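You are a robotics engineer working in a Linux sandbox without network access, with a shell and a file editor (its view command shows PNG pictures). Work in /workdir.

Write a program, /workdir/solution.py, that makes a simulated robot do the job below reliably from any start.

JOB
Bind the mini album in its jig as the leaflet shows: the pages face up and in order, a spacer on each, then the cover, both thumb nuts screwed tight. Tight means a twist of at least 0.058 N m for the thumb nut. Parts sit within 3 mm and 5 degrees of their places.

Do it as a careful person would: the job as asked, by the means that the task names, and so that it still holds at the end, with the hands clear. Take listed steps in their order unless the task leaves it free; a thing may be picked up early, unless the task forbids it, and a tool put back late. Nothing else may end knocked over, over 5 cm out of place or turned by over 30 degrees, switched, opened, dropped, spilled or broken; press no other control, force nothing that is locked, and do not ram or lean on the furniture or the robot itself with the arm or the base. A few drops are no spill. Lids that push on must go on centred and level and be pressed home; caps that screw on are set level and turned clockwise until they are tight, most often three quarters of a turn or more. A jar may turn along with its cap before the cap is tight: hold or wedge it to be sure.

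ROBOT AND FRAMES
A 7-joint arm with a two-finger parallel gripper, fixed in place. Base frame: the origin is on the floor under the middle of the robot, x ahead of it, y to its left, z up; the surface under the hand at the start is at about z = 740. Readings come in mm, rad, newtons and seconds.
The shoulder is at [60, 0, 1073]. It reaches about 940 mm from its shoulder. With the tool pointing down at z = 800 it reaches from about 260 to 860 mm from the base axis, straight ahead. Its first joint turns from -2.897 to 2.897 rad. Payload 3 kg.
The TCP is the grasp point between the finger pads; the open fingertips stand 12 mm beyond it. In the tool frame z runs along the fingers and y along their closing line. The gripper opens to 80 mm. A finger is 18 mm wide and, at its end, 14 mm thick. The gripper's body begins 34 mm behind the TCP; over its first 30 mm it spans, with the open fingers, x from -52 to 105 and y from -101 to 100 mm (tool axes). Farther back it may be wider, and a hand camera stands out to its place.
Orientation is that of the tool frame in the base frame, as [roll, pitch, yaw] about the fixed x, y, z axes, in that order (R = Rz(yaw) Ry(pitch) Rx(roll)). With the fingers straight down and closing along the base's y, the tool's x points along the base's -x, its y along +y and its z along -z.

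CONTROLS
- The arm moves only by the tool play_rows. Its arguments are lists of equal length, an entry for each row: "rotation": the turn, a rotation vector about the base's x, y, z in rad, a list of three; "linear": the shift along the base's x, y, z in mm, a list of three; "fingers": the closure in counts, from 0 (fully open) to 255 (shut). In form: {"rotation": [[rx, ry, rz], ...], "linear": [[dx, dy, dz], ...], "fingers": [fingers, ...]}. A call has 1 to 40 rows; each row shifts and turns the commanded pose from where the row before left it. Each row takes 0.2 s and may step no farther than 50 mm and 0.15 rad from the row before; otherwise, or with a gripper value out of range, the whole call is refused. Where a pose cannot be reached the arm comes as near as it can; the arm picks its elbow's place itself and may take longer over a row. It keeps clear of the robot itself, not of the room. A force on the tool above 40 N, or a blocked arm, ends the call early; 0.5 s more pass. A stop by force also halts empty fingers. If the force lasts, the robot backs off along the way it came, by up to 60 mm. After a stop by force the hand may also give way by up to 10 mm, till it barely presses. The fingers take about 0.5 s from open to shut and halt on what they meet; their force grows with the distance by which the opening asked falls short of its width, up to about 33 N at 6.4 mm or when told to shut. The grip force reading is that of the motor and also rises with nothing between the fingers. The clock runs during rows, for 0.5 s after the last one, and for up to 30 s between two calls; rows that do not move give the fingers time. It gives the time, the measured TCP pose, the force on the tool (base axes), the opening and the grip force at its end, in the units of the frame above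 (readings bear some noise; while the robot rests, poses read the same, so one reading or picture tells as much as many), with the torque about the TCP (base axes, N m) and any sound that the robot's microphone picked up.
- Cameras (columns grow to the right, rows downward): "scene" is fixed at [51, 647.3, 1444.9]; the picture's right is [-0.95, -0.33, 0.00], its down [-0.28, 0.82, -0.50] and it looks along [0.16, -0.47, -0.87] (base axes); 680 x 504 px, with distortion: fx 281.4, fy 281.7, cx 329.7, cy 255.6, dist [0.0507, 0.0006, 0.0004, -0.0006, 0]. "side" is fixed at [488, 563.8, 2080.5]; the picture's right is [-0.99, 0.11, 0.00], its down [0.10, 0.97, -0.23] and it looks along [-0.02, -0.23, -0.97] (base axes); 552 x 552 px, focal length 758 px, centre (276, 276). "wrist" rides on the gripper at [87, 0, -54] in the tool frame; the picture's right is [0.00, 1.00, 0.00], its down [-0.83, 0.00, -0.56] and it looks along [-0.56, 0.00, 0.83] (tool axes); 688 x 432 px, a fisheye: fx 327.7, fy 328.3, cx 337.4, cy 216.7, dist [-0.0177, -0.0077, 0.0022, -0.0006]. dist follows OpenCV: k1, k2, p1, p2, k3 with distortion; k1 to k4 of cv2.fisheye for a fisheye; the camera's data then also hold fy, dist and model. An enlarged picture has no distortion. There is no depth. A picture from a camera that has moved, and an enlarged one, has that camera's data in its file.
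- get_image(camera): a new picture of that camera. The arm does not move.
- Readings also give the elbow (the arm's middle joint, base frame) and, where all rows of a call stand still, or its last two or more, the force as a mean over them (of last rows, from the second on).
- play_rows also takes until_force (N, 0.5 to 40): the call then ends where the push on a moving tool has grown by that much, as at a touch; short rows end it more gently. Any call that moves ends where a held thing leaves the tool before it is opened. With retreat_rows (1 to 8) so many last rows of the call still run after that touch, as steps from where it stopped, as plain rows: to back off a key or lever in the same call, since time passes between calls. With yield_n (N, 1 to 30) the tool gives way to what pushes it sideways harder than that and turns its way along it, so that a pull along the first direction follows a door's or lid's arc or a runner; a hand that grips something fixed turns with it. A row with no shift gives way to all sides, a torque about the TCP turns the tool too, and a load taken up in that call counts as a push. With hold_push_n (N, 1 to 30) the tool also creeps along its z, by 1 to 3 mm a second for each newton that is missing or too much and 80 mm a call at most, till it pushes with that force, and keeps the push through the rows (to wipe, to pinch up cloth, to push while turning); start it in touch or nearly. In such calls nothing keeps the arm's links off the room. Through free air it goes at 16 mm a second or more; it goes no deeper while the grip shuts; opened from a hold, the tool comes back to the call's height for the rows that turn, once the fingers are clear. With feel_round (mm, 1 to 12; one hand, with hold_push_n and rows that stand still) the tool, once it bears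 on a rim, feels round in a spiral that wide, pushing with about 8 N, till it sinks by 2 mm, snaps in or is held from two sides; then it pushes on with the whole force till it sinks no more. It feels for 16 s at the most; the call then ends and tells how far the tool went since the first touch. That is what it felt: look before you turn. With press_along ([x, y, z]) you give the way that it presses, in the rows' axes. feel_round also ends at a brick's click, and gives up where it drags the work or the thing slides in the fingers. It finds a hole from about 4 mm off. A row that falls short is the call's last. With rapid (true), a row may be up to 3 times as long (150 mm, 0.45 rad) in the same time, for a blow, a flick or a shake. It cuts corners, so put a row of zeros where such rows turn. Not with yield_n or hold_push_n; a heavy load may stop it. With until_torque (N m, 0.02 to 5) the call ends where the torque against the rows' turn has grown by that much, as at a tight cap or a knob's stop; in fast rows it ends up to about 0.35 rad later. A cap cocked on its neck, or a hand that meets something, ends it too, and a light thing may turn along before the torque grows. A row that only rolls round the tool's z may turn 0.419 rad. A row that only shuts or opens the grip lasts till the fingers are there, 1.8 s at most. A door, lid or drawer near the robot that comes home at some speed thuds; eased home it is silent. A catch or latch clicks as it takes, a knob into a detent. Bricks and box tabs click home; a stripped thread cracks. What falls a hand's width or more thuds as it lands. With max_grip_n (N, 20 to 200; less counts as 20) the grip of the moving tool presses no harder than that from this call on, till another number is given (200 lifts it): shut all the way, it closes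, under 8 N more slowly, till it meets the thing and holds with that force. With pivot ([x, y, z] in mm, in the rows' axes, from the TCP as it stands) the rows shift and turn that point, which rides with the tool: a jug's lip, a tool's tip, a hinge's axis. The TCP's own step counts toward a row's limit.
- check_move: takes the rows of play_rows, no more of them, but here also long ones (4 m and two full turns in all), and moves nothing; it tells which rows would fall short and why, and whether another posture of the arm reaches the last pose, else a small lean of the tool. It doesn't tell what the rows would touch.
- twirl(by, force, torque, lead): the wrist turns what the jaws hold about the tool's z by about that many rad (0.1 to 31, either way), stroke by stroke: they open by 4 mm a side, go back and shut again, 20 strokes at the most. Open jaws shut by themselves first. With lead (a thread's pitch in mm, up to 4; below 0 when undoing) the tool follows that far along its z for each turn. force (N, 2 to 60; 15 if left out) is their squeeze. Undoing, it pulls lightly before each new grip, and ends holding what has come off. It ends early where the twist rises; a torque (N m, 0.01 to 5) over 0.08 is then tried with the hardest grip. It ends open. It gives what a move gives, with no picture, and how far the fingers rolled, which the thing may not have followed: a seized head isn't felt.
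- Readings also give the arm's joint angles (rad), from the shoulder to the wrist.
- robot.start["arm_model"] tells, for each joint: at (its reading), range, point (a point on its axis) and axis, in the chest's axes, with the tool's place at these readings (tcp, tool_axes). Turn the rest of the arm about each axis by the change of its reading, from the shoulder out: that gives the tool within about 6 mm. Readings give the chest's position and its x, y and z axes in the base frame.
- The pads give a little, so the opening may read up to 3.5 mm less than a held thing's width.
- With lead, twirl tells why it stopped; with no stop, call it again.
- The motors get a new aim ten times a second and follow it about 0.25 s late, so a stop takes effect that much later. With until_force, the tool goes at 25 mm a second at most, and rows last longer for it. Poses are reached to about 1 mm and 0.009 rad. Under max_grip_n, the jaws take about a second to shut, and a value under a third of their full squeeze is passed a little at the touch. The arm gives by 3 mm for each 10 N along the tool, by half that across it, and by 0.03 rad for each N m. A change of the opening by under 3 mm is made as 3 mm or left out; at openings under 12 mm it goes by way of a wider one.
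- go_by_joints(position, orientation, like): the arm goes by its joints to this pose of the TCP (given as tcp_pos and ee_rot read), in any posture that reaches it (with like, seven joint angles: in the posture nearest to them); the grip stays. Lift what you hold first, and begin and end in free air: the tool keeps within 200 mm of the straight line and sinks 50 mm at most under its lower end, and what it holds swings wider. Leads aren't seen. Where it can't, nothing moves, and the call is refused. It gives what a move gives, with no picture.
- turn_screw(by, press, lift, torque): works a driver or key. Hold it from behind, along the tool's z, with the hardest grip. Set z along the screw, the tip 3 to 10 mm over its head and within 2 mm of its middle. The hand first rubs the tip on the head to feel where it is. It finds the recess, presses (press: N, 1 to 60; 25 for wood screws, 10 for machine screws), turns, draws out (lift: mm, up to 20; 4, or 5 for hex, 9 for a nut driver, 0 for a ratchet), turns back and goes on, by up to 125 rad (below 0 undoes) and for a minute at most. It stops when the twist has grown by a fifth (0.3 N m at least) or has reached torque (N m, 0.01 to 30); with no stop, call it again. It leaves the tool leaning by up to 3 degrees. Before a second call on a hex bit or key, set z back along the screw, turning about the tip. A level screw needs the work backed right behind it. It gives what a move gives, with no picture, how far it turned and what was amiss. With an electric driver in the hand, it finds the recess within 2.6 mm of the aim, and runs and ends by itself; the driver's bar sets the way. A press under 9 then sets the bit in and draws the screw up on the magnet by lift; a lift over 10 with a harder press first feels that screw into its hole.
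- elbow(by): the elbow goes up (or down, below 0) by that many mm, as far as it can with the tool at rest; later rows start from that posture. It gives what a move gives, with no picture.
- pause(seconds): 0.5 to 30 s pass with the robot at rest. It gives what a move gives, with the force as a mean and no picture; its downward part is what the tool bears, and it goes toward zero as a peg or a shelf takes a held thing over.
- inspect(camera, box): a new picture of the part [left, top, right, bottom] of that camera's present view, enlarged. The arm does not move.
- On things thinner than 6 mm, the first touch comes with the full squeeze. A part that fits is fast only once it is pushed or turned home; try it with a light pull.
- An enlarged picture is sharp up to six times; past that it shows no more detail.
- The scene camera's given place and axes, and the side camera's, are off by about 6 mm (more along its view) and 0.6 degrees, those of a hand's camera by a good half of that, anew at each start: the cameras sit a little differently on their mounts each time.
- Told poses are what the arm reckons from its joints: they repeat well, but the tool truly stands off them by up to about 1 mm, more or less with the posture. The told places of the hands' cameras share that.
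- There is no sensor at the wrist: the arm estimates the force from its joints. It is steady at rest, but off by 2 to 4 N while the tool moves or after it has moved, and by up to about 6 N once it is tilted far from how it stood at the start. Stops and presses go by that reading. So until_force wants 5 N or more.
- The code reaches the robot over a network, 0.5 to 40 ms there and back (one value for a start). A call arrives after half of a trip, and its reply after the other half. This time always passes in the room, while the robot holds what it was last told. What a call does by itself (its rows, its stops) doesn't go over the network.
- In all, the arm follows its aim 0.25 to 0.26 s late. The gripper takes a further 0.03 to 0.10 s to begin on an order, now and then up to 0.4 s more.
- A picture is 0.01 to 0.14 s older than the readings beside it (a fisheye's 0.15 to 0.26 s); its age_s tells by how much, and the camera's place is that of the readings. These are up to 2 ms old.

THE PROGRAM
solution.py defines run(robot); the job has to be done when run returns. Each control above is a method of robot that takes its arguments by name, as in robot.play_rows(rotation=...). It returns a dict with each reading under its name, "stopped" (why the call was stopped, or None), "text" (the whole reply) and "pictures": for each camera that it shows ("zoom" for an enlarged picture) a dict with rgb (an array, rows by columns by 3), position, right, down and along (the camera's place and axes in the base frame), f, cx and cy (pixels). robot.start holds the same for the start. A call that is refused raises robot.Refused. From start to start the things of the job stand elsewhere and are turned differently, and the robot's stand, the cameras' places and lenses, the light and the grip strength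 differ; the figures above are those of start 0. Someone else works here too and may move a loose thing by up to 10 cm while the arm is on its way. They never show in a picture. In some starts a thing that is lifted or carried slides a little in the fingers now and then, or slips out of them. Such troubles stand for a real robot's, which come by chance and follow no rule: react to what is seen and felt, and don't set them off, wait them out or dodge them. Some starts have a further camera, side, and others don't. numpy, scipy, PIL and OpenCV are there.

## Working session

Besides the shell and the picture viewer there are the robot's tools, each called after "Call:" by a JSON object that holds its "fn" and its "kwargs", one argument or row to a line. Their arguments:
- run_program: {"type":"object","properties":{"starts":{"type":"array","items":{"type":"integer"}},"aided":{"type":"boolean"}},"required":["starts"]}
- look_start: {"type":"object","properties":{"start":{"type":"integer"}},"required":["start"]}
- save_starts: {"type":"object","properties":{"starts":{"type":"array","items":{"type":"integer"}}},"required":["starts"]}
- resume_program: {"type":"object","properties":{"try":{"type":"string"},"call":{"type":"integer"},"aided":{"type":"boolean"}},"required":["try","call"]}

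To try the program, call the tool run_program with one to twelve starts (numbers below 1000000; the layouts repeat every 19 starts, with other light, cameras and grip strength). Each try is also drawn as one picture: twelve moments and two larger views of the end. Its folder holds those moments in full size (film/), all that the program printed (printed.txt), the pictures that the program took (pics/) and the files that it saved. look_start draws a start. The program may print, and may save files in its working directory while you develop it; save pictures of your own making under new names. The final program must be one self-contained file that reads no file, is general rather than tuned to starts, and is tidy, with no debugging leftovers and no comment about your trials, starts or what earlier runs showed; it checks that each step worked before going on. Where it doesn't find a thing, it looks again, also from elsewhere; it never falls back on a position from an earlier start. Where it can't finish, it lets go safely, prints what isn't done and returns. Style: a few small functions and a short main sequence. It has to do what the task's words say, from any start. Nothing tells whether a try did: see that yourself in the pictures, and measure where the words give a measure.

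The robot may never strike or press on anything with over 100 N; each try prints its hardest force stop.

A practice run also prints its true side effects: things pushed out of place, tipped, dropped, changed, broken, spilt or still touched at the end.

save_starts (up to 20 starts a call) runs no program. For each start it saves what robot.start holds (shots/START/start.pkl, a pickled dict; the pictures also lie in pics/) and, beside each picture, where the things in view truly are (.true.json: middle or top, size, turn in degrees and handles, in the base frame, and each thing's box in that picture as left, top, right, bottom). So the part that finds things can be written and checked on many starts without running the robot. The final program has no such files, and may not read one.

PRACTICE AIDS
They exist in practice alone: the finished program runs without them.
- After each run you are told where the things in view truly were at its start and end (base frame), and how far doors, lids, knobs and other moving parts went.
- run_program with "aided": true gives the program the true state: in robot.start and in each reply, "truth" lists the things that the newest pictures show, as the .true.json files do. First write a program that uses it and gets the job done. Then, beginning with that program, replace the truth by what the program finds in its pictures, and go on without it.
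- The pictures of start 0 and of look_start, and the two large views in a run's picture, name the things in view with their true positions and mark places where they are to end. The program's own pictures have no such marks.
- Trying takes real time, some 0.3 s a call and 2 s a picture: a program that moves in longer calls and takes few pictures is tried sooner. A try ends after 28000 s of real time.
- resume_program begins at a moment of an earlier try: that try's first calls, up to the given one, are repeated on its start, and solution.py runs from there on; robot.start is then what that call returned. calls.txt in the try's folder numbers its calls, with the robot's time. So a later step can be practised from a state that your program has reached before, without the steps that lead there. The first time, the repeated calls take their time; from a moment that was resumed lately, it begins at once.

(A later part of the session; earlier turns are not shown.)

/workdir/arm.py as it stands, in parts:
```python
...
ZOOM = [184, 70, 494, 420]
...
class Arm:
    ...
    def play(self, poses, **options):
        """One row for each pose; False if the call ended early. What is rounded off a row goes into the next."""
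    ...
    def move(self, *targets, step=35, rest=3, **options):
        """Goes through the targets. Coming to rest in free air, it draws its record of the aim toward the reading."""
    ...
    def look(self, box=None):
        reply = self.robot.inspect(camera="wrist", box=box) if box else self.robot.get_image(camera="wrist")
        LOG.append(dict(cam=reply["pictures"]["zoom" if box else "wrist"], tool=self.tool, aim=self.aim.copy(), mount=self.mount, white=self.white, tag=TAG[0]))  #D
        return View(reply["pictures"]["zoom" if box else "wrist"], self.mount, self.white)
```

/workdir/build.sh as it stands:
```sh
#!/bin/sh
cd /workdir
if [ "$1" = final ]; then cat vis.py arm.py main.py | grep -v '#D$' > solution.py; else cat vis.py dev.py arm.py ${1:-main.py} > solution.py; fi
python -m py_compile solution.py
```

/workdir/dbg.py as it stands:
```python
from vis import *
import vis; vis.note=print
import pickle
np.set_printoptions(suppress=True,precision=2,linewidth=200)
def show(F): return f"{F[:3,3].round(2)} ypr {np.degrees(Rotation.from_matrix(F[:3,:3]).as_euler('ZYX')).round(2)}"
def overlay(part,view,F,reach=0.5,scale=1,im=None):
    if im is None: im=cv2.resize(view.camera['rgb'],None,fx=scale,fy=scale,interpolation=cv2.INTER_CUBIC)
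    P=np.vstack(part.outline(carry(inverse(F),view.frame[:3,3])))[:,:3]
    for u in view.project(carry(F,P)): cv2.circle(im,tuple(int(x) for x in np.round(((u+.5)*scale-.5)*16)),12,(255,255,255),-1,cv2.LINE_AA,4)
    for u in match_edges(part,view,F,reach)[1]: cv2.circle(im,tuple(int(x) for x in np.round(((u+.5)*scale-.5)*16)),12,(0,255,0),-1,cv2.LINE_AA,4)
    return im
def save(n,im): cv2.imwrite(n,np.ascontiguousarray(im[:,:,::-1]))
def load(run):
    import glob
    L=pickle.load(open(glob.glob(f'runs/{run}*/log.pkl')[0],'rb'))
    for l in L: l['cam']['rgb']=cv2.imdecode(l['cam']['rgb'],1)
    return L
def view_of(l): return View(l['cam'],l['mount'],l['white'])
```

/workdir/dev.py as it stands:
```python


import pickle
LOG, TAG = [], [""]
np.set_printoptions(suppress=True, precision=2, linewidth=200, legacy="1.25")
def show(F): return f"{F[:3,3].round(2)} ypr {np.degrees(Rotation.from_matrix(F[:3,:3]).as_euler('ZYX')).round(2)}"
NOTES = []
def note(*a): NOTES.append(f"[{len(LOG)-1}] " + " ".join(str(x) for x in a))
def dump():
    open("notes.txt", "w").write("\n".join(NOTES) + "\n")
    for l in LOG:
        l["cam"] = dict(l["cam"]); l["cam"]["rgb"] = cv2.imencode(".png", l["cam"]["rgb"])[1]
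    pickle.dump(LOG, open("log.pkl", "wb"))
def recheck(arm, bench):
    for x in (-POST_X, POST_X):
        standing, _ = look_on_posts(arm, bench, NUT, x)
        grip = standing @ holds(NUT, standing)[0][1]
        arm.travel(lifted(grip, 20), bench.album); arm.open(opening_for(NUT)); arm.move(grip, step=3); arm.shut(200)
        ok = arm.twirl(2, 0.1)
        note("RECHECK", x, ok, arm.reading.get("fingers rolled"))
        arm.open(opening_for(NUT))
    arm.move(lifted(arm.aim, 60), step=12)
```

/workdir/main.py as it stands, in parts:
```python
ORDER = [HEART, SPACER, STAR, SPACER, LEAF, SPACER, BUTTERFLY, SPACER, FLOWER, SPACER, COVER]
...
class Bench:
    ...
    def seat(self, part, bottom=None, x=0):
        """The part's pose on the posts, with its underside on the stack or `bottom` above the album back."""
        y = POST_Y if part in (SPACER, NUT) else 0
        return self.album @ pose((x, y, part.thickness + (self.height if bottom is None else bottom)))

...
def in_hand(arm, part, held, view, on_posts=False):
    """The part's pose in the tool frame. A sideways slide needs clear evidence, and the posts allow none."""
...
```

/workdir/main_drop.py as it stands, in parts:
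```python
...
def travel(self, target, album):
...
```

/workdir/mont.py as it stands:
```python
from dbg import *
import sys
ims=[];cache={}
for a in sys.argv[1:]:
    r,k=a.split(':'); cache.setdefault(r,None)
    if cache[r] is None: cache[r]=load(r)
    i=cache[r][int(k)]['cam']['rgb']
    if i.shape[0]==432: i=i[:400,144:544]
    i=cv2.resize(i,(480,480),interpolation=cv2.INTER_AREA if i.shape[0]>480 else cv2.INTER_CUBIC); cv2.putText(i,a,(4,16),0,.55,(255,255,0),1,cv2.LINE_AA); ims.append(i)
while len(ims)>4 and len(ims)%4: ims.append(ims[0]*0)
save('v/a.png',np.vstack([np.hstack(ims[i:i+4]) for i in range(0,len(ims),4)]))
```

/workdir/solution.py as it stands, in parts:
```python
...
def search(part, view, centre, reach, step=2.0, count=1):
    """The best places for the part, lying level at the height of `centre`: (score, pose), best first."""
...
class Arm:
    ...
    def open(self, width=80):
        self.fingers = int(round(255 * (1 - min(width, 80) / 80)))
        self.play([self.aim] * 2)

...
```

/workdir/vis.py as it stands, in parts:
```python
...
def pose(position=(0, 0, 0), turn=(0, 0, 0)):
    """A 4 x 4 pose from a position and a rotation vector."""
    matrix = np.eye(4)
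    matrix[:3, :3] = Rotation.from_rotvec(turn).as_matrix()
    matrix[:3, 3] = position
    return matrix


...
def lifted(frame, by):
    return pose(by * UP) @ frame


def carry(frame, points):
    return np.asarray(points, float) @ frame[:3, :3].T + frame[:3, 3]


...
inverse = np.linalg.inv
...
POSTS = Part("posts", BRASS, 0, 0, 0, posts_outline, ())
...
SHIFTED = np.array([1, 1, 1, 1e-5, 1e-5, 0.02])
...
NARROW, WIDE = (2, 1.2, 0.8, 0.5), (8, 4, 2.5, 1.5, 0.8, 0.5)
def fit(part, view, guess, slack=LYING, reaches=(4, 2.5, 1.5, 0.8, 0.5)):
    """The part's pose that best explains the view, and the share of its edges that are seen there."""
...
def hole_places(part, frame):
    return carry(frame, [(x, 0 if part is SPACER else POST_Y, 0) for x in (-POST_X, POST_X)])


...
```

```bash
cd /workdir && awk -F'[][]' '$2>=10 && $2<=23' runs/025_start95/notes.txt | grep -v seen | cut -c1-170; echo;  awk -F'[][]' '$2>=11 && $2<=19' runs/025_start110/notes.txt | grep -v seen | cut -c1-170; echo; grep -E " posts | mount |PLACED" runs/025_start100/notes.txt | cut -c1-62 | paste - - -; echo; awk -F'[][]' '$2>=105 && $2<=114' runs/025_start107/notes.txt | grep -v seen | cut -c1-150;  python mont.py 025_start109:82 025_start109:86 025_start109:110 025_start95:17 025_start100:15 025_start100:22 025_start100:81 025_start107:112
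```

```text
[10] close heart page 0.88 [331.2  413.47 753.66] ypr [-29.18  -0.13  -0.49] twist -2.3 1.527
[10] at grip [ 0.3 -0.2 -0.2] [-1.4, -0.4, 1.4]
[11]   level 44 err [[0.05, 0.31, 0.31], [0.05, 0.09, 0.76]] q 0.83 off [[0.05, 0.31], [0.05, 0.09]] F 0.2 held [0.5 0.3 8.1] 57.0
[12]   level 37.5 err [[-0.04, 0.12, 0.13], [-0.04, -0.1, 0.02]] q 0.82 off [[-0.04, 0.12], [-0.04, -0.1]] F -0.1 held [0.5 0.1 8.1] 57.0
[13]   posts [-0.07  0.12 -0.21] 0.88
[13]   level 34 err [[-0.05, 0.14, 0.24], [-0.05, -0.01, 0.0]] q 0.86 off [[0.02, 0.02], [0.02, -0.13]] F 0.0 held [ 0.4 -0.1  7.8] 57.0
[14]   level 28.5 err [[-0.08, 0.12, 3.08], [-0.08, 0.02, 3.12]] q 0.84 off [[-0.08, 0.12], [-0.08, 0.02]] F 5.9 held [0.4 0.3 6.8] 57.0
[15]   posts [-0.6  -0.23  0.7 ] 0.95
[15]   level 34 err [[-0.33, -0.42, -0.38], [-0.33, 0.18, -0.34]] q 0.79 off [[0.27, -0.01], [0.27, 0.23]] F 0.2 held [0.6 0.1 6.9] 57.0
[16]   level 28.5 err [[0.41, 0.02, 1.94], [0.41, 0.22, 2.02]] q 0.84 off [[0.41, 0.02], [0.41, 0.22]] F 6.2 held [0.6 0.2 6.9] 57.0
[17]   posts [ 0.47 -0.1  -0.89] 0.85
[17]   level 34 err [[0.35, -0.32, -0.46], [0.35, -0.22, -0.31]] q 0.79 off [[-0.12, -0.41], [-0.12, 0.06]] F 0.1 held [0.8 0.2 7.2] 57.0
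[17] STOP stopped in row 6: the force on the tool passed its limit at 40 N (the readings are from af [558.8, 329.1, 799.1] [-1.4, -0.3, 1.1] 57.0 66.1
[18]   level 28.5 err [[-0.28, 0.46, 3.07], [-0.28, 0.5, 3.15]] q 0.84 off [[-0.28, 0.46], [-0.28, 0.5]] F 1.1 held [0.8 0.1 7. ] 57.0
[19]   posts [-0.11  0.03 -0.06] 0.92
[19]   level 34 err [[-0.25, 0.19, -0.54], [-0.25, 0.25, -0.49]] q 0.84 off [[-0.14, 0.18], [-0.14, 0.21]] F -0.2 held [ 0.7 -0.1  7.2] 57.0
[19] STOP stopped in row 3: the force on the tool passed its limit at 40 N (the readings are from af [558.6, 329.1, 799.2] [-0.4, -0.1, 0.2] 57.0 69.0
[20]   level 28.5 err [[-0.15, 0.41, 3.32], [-0.15, 0.43, 3.4]] q 0.84 off [[-0.15, 0.41], [-0.15, 0.43]] F 0.2 held [0.6 0.2 6.8] 57.0
[21]   posts [0.09 0.   0.26] 0.91
[21]   level 34 err [[-0.07, 0.36, -0.07], [-0.07, 0.37, 0.0]] q 0.85 off [[-0.15, 0.34], [-0.15, 0.39]] F -0.4 held [0.7 0.1 6.8] 57.0
[22]   level 28.5 err [[-0.1, -0.01, -0.01], [-0.1, 0.03, -0.12]] q 0.84 off [[-0.1, -0.01], [-0.1, 0.03]] F 0.0 held [0.7 0.1 6.9] 57.0
[23]   posts [ 0.35  0.06 -0.52] 1.0
[23] PLACED heart page [-0.32  0.2   0.83] ypr [0.08 0.04 0.11] [0.96, 0.96, 0.96, 0.96, 0.96, 0.96, 0.01, 0.01, 0.01] 82.1
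[23]   spine 1.0

[11]   level 44 err [[-0.09, 0.12, 1.44], [-0.09, -0.15, 0.88]] q 0.89 off [[-0.09, 0.12], [-0.09, -0.15]] F -0.2 held [ 0.1 -0.1  8.1] 57.2
[12]   level 44 err [[0.3, 0.3, 0.03], [0.3, 0.09, 0.4]] q 0.9 off [[0.3, 0.3], [0.3, 0.09]] F 0.2 held [-0.  -0.1  8. ] 57.2
[13]   level 37.5 err [[-0.2, 0.47, -0.17], [-0.21, 0.19, 0.28]] q 0.83 off [[-0.2, 0.47], [-0.21, 0.19]] F 0.8 held [0.3 0.2 7.9] 57.2
[14]   posts [-0.39 -0.09  0.27] 0.87
[14]   level 34 err [[0.4, -0.51, -0.0], [0.4, 0.02, -0.21]] q 0.8 off [[0.79, -0.28], [0.79, -0.02]] F 0.7 held [ 0.1 -0.3  7.9] 57.2
[14] STOP stopped in row 5: the force on the tool passed its limit at 40 N (the readings are from af [293.8, -451.8, 798.8] [1.6, 0.4, 2.4] 57.2 62.1
[15]   level 28.5 err [[-0.44, -0.67, 2.94], [-0.44, -0.48, 3.0]] q 0.84 off [[-0.44, -0.67], [-0.44, -0.48]] F 2.4 held [-0.1 -0.1  6.8] 57.2
[16]   posts [-0.21  0.21 -0.13] 0.66
[16]   level 34 err [[0.74, 0.84, 1.2], [0.74, 0.92, 1.39]] q 0.83 off [[0.94, 0.69], [0.94, 0.64]] F -1.0 held [-0.1 -0.4  7.1] 57.2
[17]   level 28.5 err [[0.55, 1.23, 1.85], [0.54, 1.04, 3.43]] q 0.84 off [[0.55, 1.23], [0.54, 1.04]] F 4.3 held [ 0.2 -0.3  7.1] 57.2
[18]   posts [ 0.14  0.57 -0.05] 0.71
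[18]   level 34 err [[0.88, 1.0, 0.81], [0.88, 0.95, 1.68]] q 0.83 off [[0.74, 0.27], [0.73, 0.54]] F -2.0 held [-0.1 -0.1  7.2] 57.2
[19]   level 28.5 err [[0.41, 0.48, 2.24], [0.4, 0.58, 3.7]] q 0.83 off [[0.41, 0.48], [0.4, 0.58]] F 2.5 held [ 0.1 -0.3  6.9] 57.2

[8] mount [-1.97 -0.65 -1.33] ypr [0.07 0.31 0.15] album [453.	[13]   posts [-0.08  0.03 -1.  ] 0.8	[15]   posts [-0.82 -2.27  2.48] 0.47
[15] PLACED heart page [0.19 0.13 0.89] ypr [0.27 0.11 0.02] [	[20]   posts [-0.19  0.16  0.67] 0.79	[22]   posts [-0.62 -2.6   2.01] 0.48
[22] PLACED spacer strip [ 0.19 -0.38 -0.34] ypr [ 0.01 -0.05 	[29]   posts [-0.09 -0.42  0.7 ] 0.31	[29] PLACED star page [ 0.62 -0.46 -0.07] ypr [-0.03  0.06  0.
[34]   posts [ 0.08 -0.12  0.12] 0.58	[36]   posts [-0.19  0.1   0.24] 0.33	[36] PLACED spacer strip [-0.41 -0.04 -0.37] ypr [ 0.05 -0.13 
[41]   posts [ 0.17  0.15 -0.3 ] 0.82	[43]   posts [-0.35  0.36  0.37] 0.32	[43] PLACED leaf page [-0.08 -0.48  0.09] ypr [ 0.03  0.06 -0.
[48]   posts [-0.12  0.08  0.14] 0.65	[50]   posts [-0.13  0.12  0.48] 0.32	[50] PLACED spacer strip [-0.2   0.68 -0.18] ypr [ 0.15 -0.48 
[55]   posts [-0.09  0.35 -0.13] 0.85	[57]   posts [0.06 0.37 0.28] 0.33	[57] PLACED butterfly page [-0.19 -0.15  0.2 ] ypr [-0.01  0.1
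[62]   posts [0.26 0.06 0.22] 0.76	[64]   posts [ 0.13 -0.13  0.18] 0.34	[64] PLACED spacer strip [ 0.39 -0.51 -0.72] ypr [-0.03  0.03 
[69]   posts [ 0.28 -0.12 -0.65] 0.79	[71]   posts [-0.4  -0.55  1.03] 0.36	[71] PLACED flower page [-0.06 -0.64 -0.11] ypr [ 0.01  0.03 -
[77]   posts [-0.18 -0.2   0.53] 0.8	[79]   posts [-0.43  0.2  -0.  ] 0.72	[81]   posts [-0.13 -1.61  0.98] 0.55
[81] PLACED spacer strip [ 0.59 -1.3  -1.  ] ypr [-0.07  0.04 	[89]   posts [-0.33 -0.44 -0.2 ] 0.8	[91]   posts [0.52 0.21 0.12] 0.84
[93]   posts [-0.28  0.02  0.72] 0.78	[93] PLACED album cover [-0.17 -0.02 -1.69] ypr [ 0.32 -0.29 -	[97] PLACED thumb nut [ 0.78 -0.   -1.72] ypr [ 0. -0.  0.] [1
[101] PLACED thumb nut [ 0.52 -0.   -1.27] ypr [ 0. -0.  0.] [	[102] PLACED thumb nut [ 0.34 -0.   -2.54] ypr [-0.  0.  0.] [	[103] PLACED thumb nut [ 1.08 -0.   -1.29] ypr [ 0. -0.  0.] [

[105]   level 29 err [[0.48, 0.16, 1.43], [0.47, 0.3, 2.68]] q 0.85 off [[0.48, 0.16], [0.47, 0.3]] F 2.9 held [-0.2 -0.3  7.5] 57.1
[106]   posts [-0.03 -0.07  0.31] 0.83
[106]   level 34 err [[0.2, 0.37, -0.37], [0.2, -0.27, 0.11]] q 0.86 off [[0.23, 0.44], [0.22, -0.19]] F -4.0 held [-0.  -0.5  7.5] 57.1
[107]   level 29 err [[0.26, 0.72, 1.72], [0.26, 0.69, 2.07]] q 0.84 off [[0.26, 0.72], [0.26, 0.69]] F 2.5 held [-0.2 -0.1  7.8] 57.1
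[108]   posts [-0.22  0.09 -0.21] 0.66
[108]   level 34 err [[-0.0, 0.2, 0.47], [-0.0, 0.14, 0.46]] q 0.86 off [[0.21, 0.1], [0.21, 0.07]] F -0.7 held [0.2 0.  7.5] 57.1
[109]   level 29 err [[0.52, 0.15, 2.21], [0.52, -0.03, 2.24]] q 0.85 off [[0.52, 0.15], [0.52, -0.03]] F 6.6 held [-0.1 -0.3  7.6] 57.1
[110]   posts [-0.15 -0.31  0.43] 0.82
[110]   level 34 err [[0.38, 0.17, 0.14], [0.38, 0.02, -0.01]] q 0.86 off [[0.53, 0.54], [0.53, 0.28]] F -0.4 held [-0.2 -0.2  7.4] 57.1
[111]   level 29 err [[0.69, 0.72, 2.14], [0.69, 0.26, 1.78]] q 0.84 off [[0.69, 0.72], [0.69, 0.26]] F 4.7 held [-0.3 -0.3  7.6] 57.1
[112]   posts [-2.09 -0.09  2.19] 0.84
[112]   level 34 err [[-0.02, 0.26, 0.33], [-0.02, -0.09, 0.11]] q 0.84 off [[-0.02, 0.26], [-0.02, -0.09]] F -2.1 held [ 0.1 -0.   7.5] 57.1
[113]   level 29 err [[0.58, 0.42, 1.8], [0.58, 0.45, 1.72]] q 0.84 off [[0.58, 0.42], [0.58, 0.45]] F 5.6 held [-0.1 -0.1  7.8] 57.1
[114]   posts [ 0.92 -0.19 -0.75] 0.94
[114] PLACED album cover [-0.69 -0.17  0.55] ypr [-0.13 -0.17  2.29] [0.9, 0.9, 0.9] 487.8
[114]   spine 1.0
```

View /workdir/v/a.png

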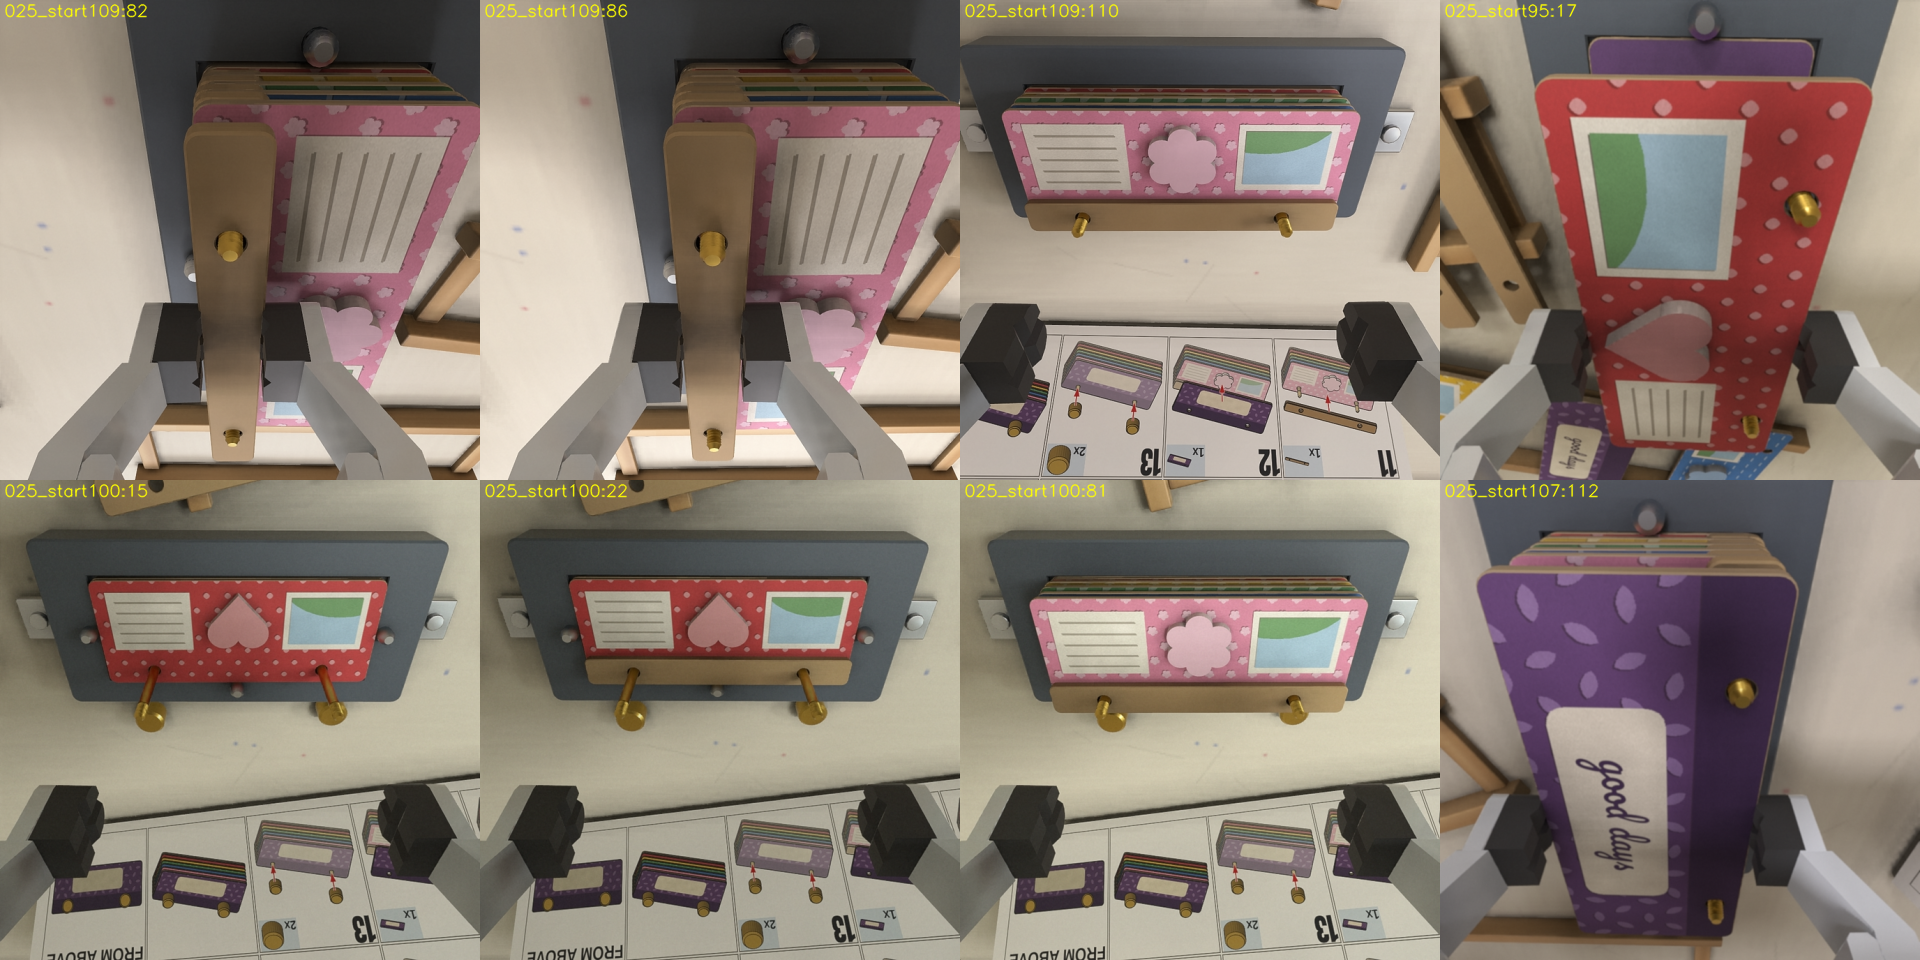

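```bash
cd /workdir && grep -l -E "feel_round|wiggle|circle" *.py runs/*/solution.py | tr '\n' ' '; grep -n -E "feel_round|wiggle" main_v1.py explore*.py | head; cat > t39.py <<'EOF'
import glob,re,numpy as np
np.set_printoptions(suppress=True,precision=2,linewidth=200)
R=[]
for d in sorted(glob.glob('runs/02[0145]_*')):
    N=open(d+'/notes.txt').read().splitlines(); part=None; prev=None; k=0
    for l in N:
        w=l.split()
        if w[1]=='close': part=w[2]; k=0
        if w[1]=='level':
            e=np.array(eval(re.search(r'err (\[\[.*?\]\])',l)[1])); o=np.array(eval(re.search(r'off (\[\[.*?\]\])',l)[1])); lv=float(w[2])
            if lv<30 and prev is not None and prev[0]==34:
                R.append((part,k,e[:,2].max()<1.9,prev[1][:,:2].mean(0),prev[2].mean(0),e[:,:2].mean(0),e[:,2])); k+=1
            prev=(lv,e,o)
for p in ('heart','star','leaf','butterfly','flower','album','spacer'):
    S=[r for r in R if r[0]==p]
    print(p,len(S),'first ok',np.mean([r[2] for r in S if r[1]==0]).round(2),'later ok',np.mean([r[2] for r in S if r[1]>0]).round(2))
for k in range(6): print(k,len([r for r in R if r[1]==k]),np.mean([r[2] for r in R if r[1]==k]).round(2))
for ok in (1,0):
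    S=[r for r in R if r[2]==ok]
    for j,n in ((3,'err2'),(4,'off2'),(5,'err3')): print(ok,n,np.mean([r[j] for r in S],0),np.std([r[j] for r in S],0))
S=[r for r in R if not r[2]]
print('one-sided',np.mean([r[6].min()<1.5 for r in S]), 'low', np.mean([r[6].max()<2.4 for r in S]))
EOF
python t39.py
```

```text
dbg.py t8.py heart 74 first ok 0.6 later ok 0.55
star 73 first ok 0.67 later ok 0.47
leaf 51 first ok 0.83 later ok 0.78
butterfly 55 first ok 0.81 later ok 0.62
flower 63 first ok 0.76 later ok 0.48
album 101 first ok 0.62 later ok 0.2
spacer 295 first ok 0.79 later ok 0.51
0 467 0.75
1 115 0.58
2 47 0.4
3 27 0.48
4 13 0.08
5 12 0.17
1 err2 [0.01 0.02] [0.31 0.28]
1 off2 [ 0.1  -0.12] [0.34 0.27]
1 err3 [ 0.05 -0.04] [0.34 0.3 ]
0 err2 [0.04 0.07] [0.56 0.35]
0 off2 [0.12 0.01] [0.73 0.33]
0 err3 [0.07 0.53] [0.88 0.37]
one-sided 0.08764940239043825 low 0.14741035856573706
```

```bash
cd /workdir && cat > exp_wiggle.py <<'EOF'


_thread = thread_on
def thread_on(arm, bench, part, held):
    origin = arm.tool @ held
    arm.travel(lifted(bench.seat(part, 44), 3) @ inverse(held), bench.album)
    for lv in (44, 44, 37.5, 34):
        arm.move(bench.seat(part, lv) @ inverse(held), step=3)
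        view = arm.look(ZOOM); held = in_hand(arm, part, held, view, lv < 36)
    rng = np.random.default_rng(int(arm.reading["clock"]))
    def at(lv, off): return bench.seat(part, lv) @ pose((off.real, off.imag, 0)) @ inverse(held)
    for trial in range(6):
        off = 0.7 * np.exp(1j * (trial * np.pi / 3 + 0.3))
        for kind in rng.permutation(list("ABCE")):
            arm.move(at(34, off), step=3)
            if kind == "A":
                ok = arm.move(at(28.5, off), step=3)
            elif kind == "B":
                ok = arm.play([at(33 - 4.5 * k / 16, off + 0.9 * np.exp(1j * k * np.pi / 4)) for k in range(17)] + [at(28.5, off)] * 4)
            elif kind == "C":
                ok = arm.play([at(32, off)] + [at(30.8, off + 1.4 * k / 24 * np.exp(1j * k * np.pi / 4)) for k in range(25)] + [at(30, off)] + [at(28.5, off)] * 4)
            elif kind == "E":
                ok = arm.play([at(32.5 - 4 * k / 24, off + 1.5 * np.exp(1j * k * np.pi / 4)) for k in range(25)] + [at(28.5, off)] * 4)
            held = in_hand(arm, part, held, arm.look(ZOOM), True)
            e = hole_places(part, arm.tool @ held) - hole_places(part, bench.seat(part, 28.5))
            note("TRIAL", part.name.split()[0], kind, trial, ok, e[:, 2].max().round(1), arm.reading["force"][2], held[:3, 3].round(1))
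            arm.move(at(34, 0j), step=3)
            view = arm.look(ZOOM); held = in_hand(arm, part, held, view, True)
            f, q = fit(POSTS, view, bench.album, SHIFTED, NARROW)
            note("   after", (carry(inverse(bench.album) @ f, (0, 21, 41)) - (0, 21, 41)).round(1), round(q, 2))
    _thread(arm, bench, part, held)

ORDER[:] = ORDER[:3]
def add_nut(*a): pass
def recheck(*a): pass
EOF
cat main.py exp_wiggle.py > main_exp.py && ./build.sh main_exp.py
```

```text
(no output)
```

Call:
{"fn": "run_program", "kwargs": {
  "starts": [95,110,107]
}}

```text
start 95: the program ran to its end; ended at 734 s after 464 calls; force stops 1, the hardest at 40 N; side effects: none; picture: runs/026_start95/film.png
truly, at the start (base frame, mm): heart page middle [331.0, 414.0, 755.0], turned -29.0 degrees; spacer strip middle [408.0, 176.0, 754.0], turned -37.0 degrees; star page middle [570.0, 105.0, 755.0], turned -64.0 degrees; spacer strip middle [428.0, 204.0, 754.0], turned -37.0 degrees; leaf page middle [285.0, 337.0, 755.0], turned -32.0 degrees; spacer strip middle [449.0, 231.0, 754.0], turned -37.0 degrees; butterfly page middle [726.0, 193.0, 755.0], turned -58.0 degrees; spacer strip middle [469.0, 258.0, 754.0], turned -37.0 degrees; flower page middle [377.0, 491.0, 755.0], turned -33.0 degrees; spacer strip middle [489.0, 285.0, 754.0], turned -37.0 degrees; album cover middle [648.0, 149.0, 753.0], turned -60.0 degrees; thumb nut middle [436.0, 554.0, 746.0], turned 18.0 degrees; thumb nut middle [597.0, 430.0, 746.0], turned 108.0 degrees; page rest middle [648.0, 149.0, 746.0], turned -61.0 degrees
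truly, at the end (base frame, mm): heart page middle [559.0, 328.0, 762.0], turned -45.0 degrees; spacer strip middle [408.0, 176.0, 754.0], turned -37.0 degrees; star page middle [559.0, 328.0, 768.0], turned -45.0 degrees; spacer strip middle [428.0, 204.0, 754.0], turned -37.0 degrees; leaf page middle [285.0, 337.0, 755.0], turned -32.0 degrees; spacer strip middle [449.0, 231.0, 754.0], turned -37.0 degrees; butterfly page middle [726.0, 193.0, 755.0], turned -58.0 degrees; spacer strip middle [574.0, 343.0, 763.0], turned -45.0 degrees; flower page middle [377.0, 491.0, 755.0], turned -33.0 degrees; spacer strip middle [489.0, 285.0, 754.0], turned -37.0 degrees; album cover middle [648.0, 149.0, 753.0], turned -60.0 degrees; thumb nut middle [436.0, 554.0, 746.0], turned 18.0 degrees; thumb nut middle [597.0, 430.0, 746.0], turned 108.0 degrees; album back middle [559.0, 328.0, 778.0], turned -45.0 degrees; spacer rest middle [449.0, 231.0, 746.0], turned -37.0 degrees; page rest middle [648.0, 149.0, 746.0], turned -61.0 degrees

start 110: the program ran to its end; ended at 762 s after 468 calls; force stops 0; side effects: none; picture: runs/026_start110/film.png
truly, at the start (base frame, mm): heart page middle [383.0, -209.0, 755.0], turned -139.0 degrees; spacer strip middle [174.0, -274.0, 754.0], turned -127.0 degrees; star page middle [10.0, -488.0, 755.0], turned -141.0 degrees; spacer strip middle [202.0, -295.0, 754.0], turned -127.0 degrees; leaf page middle [326.0, -140.0, 755.0], turned -142.0 degrees; spacer strip middle [229.0, -315.0, 754.0], turned -127.0 degrees; butterfly page middle [131.0, -621.0, 755.0], turned -135.0 degrees; spacer strip middle [256.0, -336.0, 754.0], turned -127.0 degrees; flower page middle [440.0, -279.0, 755.0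], turned -143.0 degrees; spacer strip middle [283.0, -357.0, 754.0], turned -127.0 degrees; album cover middle [71.0, -554.0, 753.0], turned -137.0 degrees; thumb nut middle [307.0, -540.0, 746.0], turned -48.0 degrees; thumb nut middle [106.0, -351.0, 746.0], turned 149.0 degrees; spacer rest middle [229.0, -315.0, 746.0], turned -127.0 degrees; album back middle [293.0, -453.0, 778.0], turned -135.0 degrees; page rest middle [383.0, -209.0, 746.0], turned -141.0 degrees
truly, at the end (base frame, mm): heart page middle [293.0, -453.0, 762.0], turned -135.0 degrees; spacer strip middle [308.0, -467.0, 763.0], turned -135.0 degrees; star page middle [293.0, -453.0, 768.0], turned -135.0 degrees; spacer strip middle [202.0, -295.0, 754.0], turned -127.0 degrees; leaf page middle [326.0, -140.0, 755.0], turned -142.0 degrees; spacer strip middle [229.0, -315.0, 754.0], turned -127.0 degrees; butterfly page middle [131.0, -621.0, 755.0], turned -135.0 degrees; spacer strip middle [256.0, -336.0, 754.0], turned -127.0 degrees; flower page middle [440.0, -279.0, 755.0], turned -143.0 degrees; spacer strip middle [283.0, -357.0, 754.0], turned -127.0 degrees; album cover middle [71.0, -554.0, 753.0], turned -137.0 degrees; thumb nut middle [307.0, -540.0, 746.0], turned -48.0 degrees; thumb nut middle [106.0, -351.0, 746.0], turned 149.0 degrees; album back middle [293.0, -453.0, 778.0], turned -135.0 degrees; spacer rest middle [229.0, -315.0, 746.0], turned -127.0 degrees; leaflet middle [479.0, -628.0, 873.0], turned -127.0 degrees

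start 107: the program ran to its end; ended at 721 s after 460 calls; force stops 0; side effects: none; picture: runs/026_start107/film.png
truly, at the start (base frame, mm): heart page middle [244.0, 491.0, 755.0], turned -43.0 degrees; spacer strip middle [359.0, 151.0, 754.0], turned -22.0 degrees; star page middle [495.0, 59.0, 755.0], turned -47.0 degrees; spacer strip middle [371.0, 183.0, 754.0], turned -22.0 degrees; leaf page middle [180.0, 427.0, 755.0], turned -46.0 degrees; spacer strip middle [384.0, 214.0, 754.0], turned -22.0 degrees; butterfly page middle [620.0, 188.0, 755.0], turned -41.0 degrees; spacer strip middle [396.0, 246.0, 754.0], turned -22.0 degrees; flower page middle [307.0, 555.0, 755.0], turned -47.0 degrees; spacer strip middle [409.0, 278.0, 754.0], turned -22.0 degrees; album cover middle [558.0, 124.0, 753.0], turned -43.0 degrees; thumb nut middle [486.0, 470.0, 746.0], turned -115.0 degrees; thumb nut middle [711.0, 389.0, 746.0], turned -80.0 degrees; page rest middle [244.0, 491.0, 746.0], turned -45.0 degrees; album back middle [453.0, 364.0, 778.0], turned -45.0 degrees; spacer rest middle [384.0, 214.0, 746.0], turned -22.0 degrees
truly, at the end (base frame, mm): heart page middle [453.0, 364.0, 762.0], turned -45.0 degrees; spacer strip middle [359.0, 151.0, 754.0], turned -22.0 degrees; star page middle [453.0, 363.0, 768.0], turned -45.0 degrees; spacer strip middle [371.0, 183.0, 754.0], turned -22.0 degrees; leaf page middle [180.0, 427.0, 755.0], turned -46.0 degrees; spacer strip middle [384.0, 214.0, 754.0], turned -22.0 degrees; butterfly page middle [620.0, 188.0, 755.0], turned -41.0 degrees; spacer strip middle [396.0, 246.0, 754.0], turned -22.0 degrees; flower page middle [307.0, 555.0, 755.0], turned -47.0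 degrees; spacer strip middle [468.0, 378.0, 763.0], turned -45.0 degrees; album cover middle [558.0, 124.0, 753.0], turned -43.0 degrees; thumb nut middle [486.0, 470.0, 746.0], turned -115.0 degrees; thumb nut middle [711.0, 389.0, 746.0], turned -80.0 degrees; album back middle [453.0, 363.0, 778.0], turned -45.0 degrees; spacer rest middle [384.0, 214.0, 746.0], turned -22.0 degrees; leaflet middle [562.0, 590.0, 873.0], turned -48.0 degrees
```

```bash
cd /workdir && cat > t40.py <<'EOF'
import glob,sys,collections,numpy as np
R=collections.defaultdict(list); A=collections.defaultdict(list)
for d in sorted(glob.glob(f'runs/{sys.argv[1]}_*')):
    N=open(d+'/notes.txt').read().splitlines()
    for i,l in enumerate(N):
        w=l.split()
        if w[1]=='TRIAL':
            R[w[3],w[2]].append((float(w[6])<1.9,w[5]!='True'))
            a=[m for m in N[i:i+4] if 'after' in m][0]; v=a.split('[')[2].split(']')[0].split()
            A[w[3]].append(float(v[2])>1.0 and float(a.split()[-1])>0.5)
    print(d,[l[:60] for l in N if 'STOP' in l or 'PLACED' in l])
for k in sorted(R): print(k,len(R[k]),np.mean(R[k],0).round(2))
for k in sorted(A): print(k,'lifted',np.mean(A[k]).round(2))
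EOF
python t40.py 026
```

```text
runs/026_start107 ['[65] PLACED heart page [ 0.34 -0.36  0.93] ypr [0.12 0.12 0.', '[122] PLACED spacer strip [ 0.25 -0.32  0.53] ypr [-0.02 -0.', '[179] PLACED star page [ 0.07 -0.05  0.83] ypr [0.18 0.13 0.']
runs/026_start110 ['[60] STOP stopped in row 9: the held thing left the tool; th', '[61] PLACED heart page [ 0.11  0.9  24.91] ypr [ 0.09 -1.66 ', '[62] PLACED heart page [0.02 0.38 0.69] ypr [-0.02  0.13 -0.', '[121] PLACED spacer strip [-0.15 -0.11  0.24] ypr [-0.06  0.', '[178] PLACED star page [-0.06  0.11  0.6 ] ypr [-0.31  0.07 ']
runs/026_start95 ['[42] STOP stopped in row 20: the force on the tool passed it', '[67] PLACED heart page [-0.16 -0.28  0.8 ] ypr [-0.06  0.07 ', '[124] PLACED spacer strip [-0.3  -0.35  0.46] ypr [-0.    0.', '[181] PLACED star page [-0.36 -0.24  0.68] ypr [ 0.03 -0.   ']
('A', 'heart') 18 [0.56 0.  ]
('A', 'spacer') 18 [0.5 0. ]
('A', 'star') 18 [0.33 0.  ]
('B', 'heart') 18 [0.89 0.06]
('B', 'spacer') 18 [0.67 0.  ]
('B', 'star') 18 [0.61 0.  ]
('C', 'heart') 18 [1. 0.]
('C', 'spacer') 18 [0.72 0.  ]
('C', 'star') 18 [0.78 0.  ]
('E', 'heart') 17 [0.94 0.  ]
('E', 'spacer') 18 [0.89 0.  ]
('E', 'star') 18 [0.94 0.  ]
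A lifted 0.02
B lifted 0.0
C lifted 0.02
E lifted 0.0
```

```bash
cd /workdir && awk -F'[][]' '$2>=40 && $2<=62' runs/026_start110/notes.txt | cut -c1-170; grep TRIAL runs/026_start107/notes.txt | grep spacer | cut -c1-80 | paste - -; grep -B2 -A2 STOP runs/026_start95/notes.txt | cut -c1-200
```

```text
[40]    after [-0.4 -0.3  0.3] 0.81
[41] TRIAL heart A 3 True 3.9 5.6 [ 0.1 -0.3  4.7]
[42]    after [-0.1  0.1  0.4] 0.8
[43] TRIAL heart B 3 True 0.2 0.4 [-0.1 -0.   3.8]
[44]    after [-0.6 -0.4  0.3] 0.92
[45] TRIAL heart C 3 True -0.1 0.1 [ 0.  -0.2  3.8]
[46]    after [-0.1  0.2  0.1] 0.93
[47] TRIAL heart C 4 True 0.5 -0.1 [-0.1 -0.1  4. ]
[48]    after [ 0.3 -0.3  0.2] 0.89
[49] TRIAL heart B 4 True 1.0 1.7 [ 0.  -0.4  3.5]
[50]    after [-0.2 -0.1  0.1] 0.91
[51] TRIAL heart E 4 True 3.3 0.2 [-0.6 -0.4  2. ]
[52]    after [ 0.2 -0.3  0.2] 0.93
[53] TRIAL heart A 4 True 3.9 1.2 [-0.3 -0.7  0.8]
[54]    after [ 0.3 -0.2  0.2] 0.91
[55] TRIAL heart A 5 True 0.1 0.8 [-0.3 -0.5  0.6]
[56]    after [-0.1 -0.2  0.2] 0.88
[57] TRIAL heart C 5 True 0.3 0.4 [-0.  -0.4  0.7]
[58]    after [ 0.1 -0.1  0.1] 0.91
[59] TRIAL heart B 5 True 0.2 -0.8 [-0.3 -0.6  0.8]
[60]    after [-0.4  0.  -0.1] 0.89
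[60] STOP stopped in row 9: the held thing left the tool; the commanded pose is now the measured one [292.4, -453.2, 792.8] [3.0, 0.0, -0.4] 44.2 247.0
[61]   posts [-0.21 -0.95  0.04] 1.0
[61] PLACED heart page [ 0.11  0.9  24.91] ypr [ 0.09 -1.66 19.18] [0.46, 0.14, 0.47, 0.94, 0.94, 0.94, 0.94, 0.94, 0.5] 254.6
[61]   spine 1.0
[61] touch [ -0.1   0.  -11.3] [1.5, 1.6, 1.3]
[61] slid 1 0 [1.7, 0.8, 1.1]
[62]   posts [-0.13  0.19 -0.13] 0.8
[62] PLACED heart page [0.02 0.38 0.69] ypr [-0.02  0.13 -0.05] [0.96, 0.96, 0.96, 0.96, 0.96, 0.96, 0.04, 0.03, 0.02] 284.5
[62]   spine 1.0
[72] TRIAL spacer C 0 True 5.1 10.3 [0.3 0.  8.7]	[74] TRIAL spacer B 0 True 3.2 9.2 [-0.7 -0.2 10.1]
[76] TRIAL spacer E 0 True 0.6 0.5 [-0.7 -0.   9.8]	[78] TRIAL spacer A 0 True 4.2 6.8 [-0.3 -0.4  9.2]
[80] TRIAL spacer E 1 True 1.1 0.8 [-0.3  0.   8.9]	[82] TRIAL spacer B 1 True 0.9 0.6 [-0.7 -0.4  9.8]
[84] TRIAL spacer A 1 True 4.1 8.7 [-0.6 -0.2  9.3]	[86] TRIAL spacer C 1 True 1.0 0.3 [-0.9 -0.1  9.8]
[88] TRIAL spacer C 2 True 1.5 0.4 [0.  0.4 8.7]	[90] TRIAL spacer B 2 True 0.9 0.6 [-0.1 -0.6 10.9]
[92] TRIAL spacer E 2 True 2.0 0.7 [-0.2 -0.3  9.4]	[94] TRIAL spacer A 2 True 0.9 2.6 [-0.1 -0.1  8.9]
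[96] TRIAL spacer C 3 True 0.9 1.8 [-0.3 -0.1  9.4]	[98] TRIAL spacer A 3 True -1.3 1.5 [-0.4 -0.5 11. ]
[100] TRIAL spacer B 3 True 0.2 0.2 [-0.1 -0.6 11. ]	[102] TRIAL spacer E 3 True 0.3 1.0 [-0.1  0.  10.1]
[104] TRIAL spacer E 4 True 0.7 3.0 [-0.2 -0.1  9. ]	[106] TRIAL spacer C 4 True 0.3 2.8 [-0.1 -0.1  9.1]
[108] TRIAL spacer B 4 True 0.0 0.7 [ 0.1 -0.4 10.4]	[110] TRIAL spacer A 4 True 1.2 1.1 [-0.1 -0.   9.2]
[112] TRIAL spacer A 5 True 0.9 0.9 [-0. -0.  9.]	[114] TRIAL spacer C 5 True 1.3 2.7 [-0.3 -0.2  8.8]
[116] TRIAL spacer B 5 True 1.3 1.7 [ 0.5 -0.4 10.3]	[118] TRIAL spacer E 5 True 0.5 0.3 [-0.5  0.   9.4]
[41] TRIAL heart A 3 True 2.2 6.4 [-0.6 -0.2  7.4]
[42]    after [-0.1 -0.2 -0.5] 0.85
[42] STOP stopped in row 20: the force on the tool passed its limit at 40 N (the readings are from a [557.5, 329.6, 799.4] [-0.7, -1.3, 0.5] 57.0 174.2
[43] TRIAL heart B 3 False 2.7 0.5 [-0.3 -0.   7. ]
[44]    after [-0.1  0.  -0.5] 0.88
```

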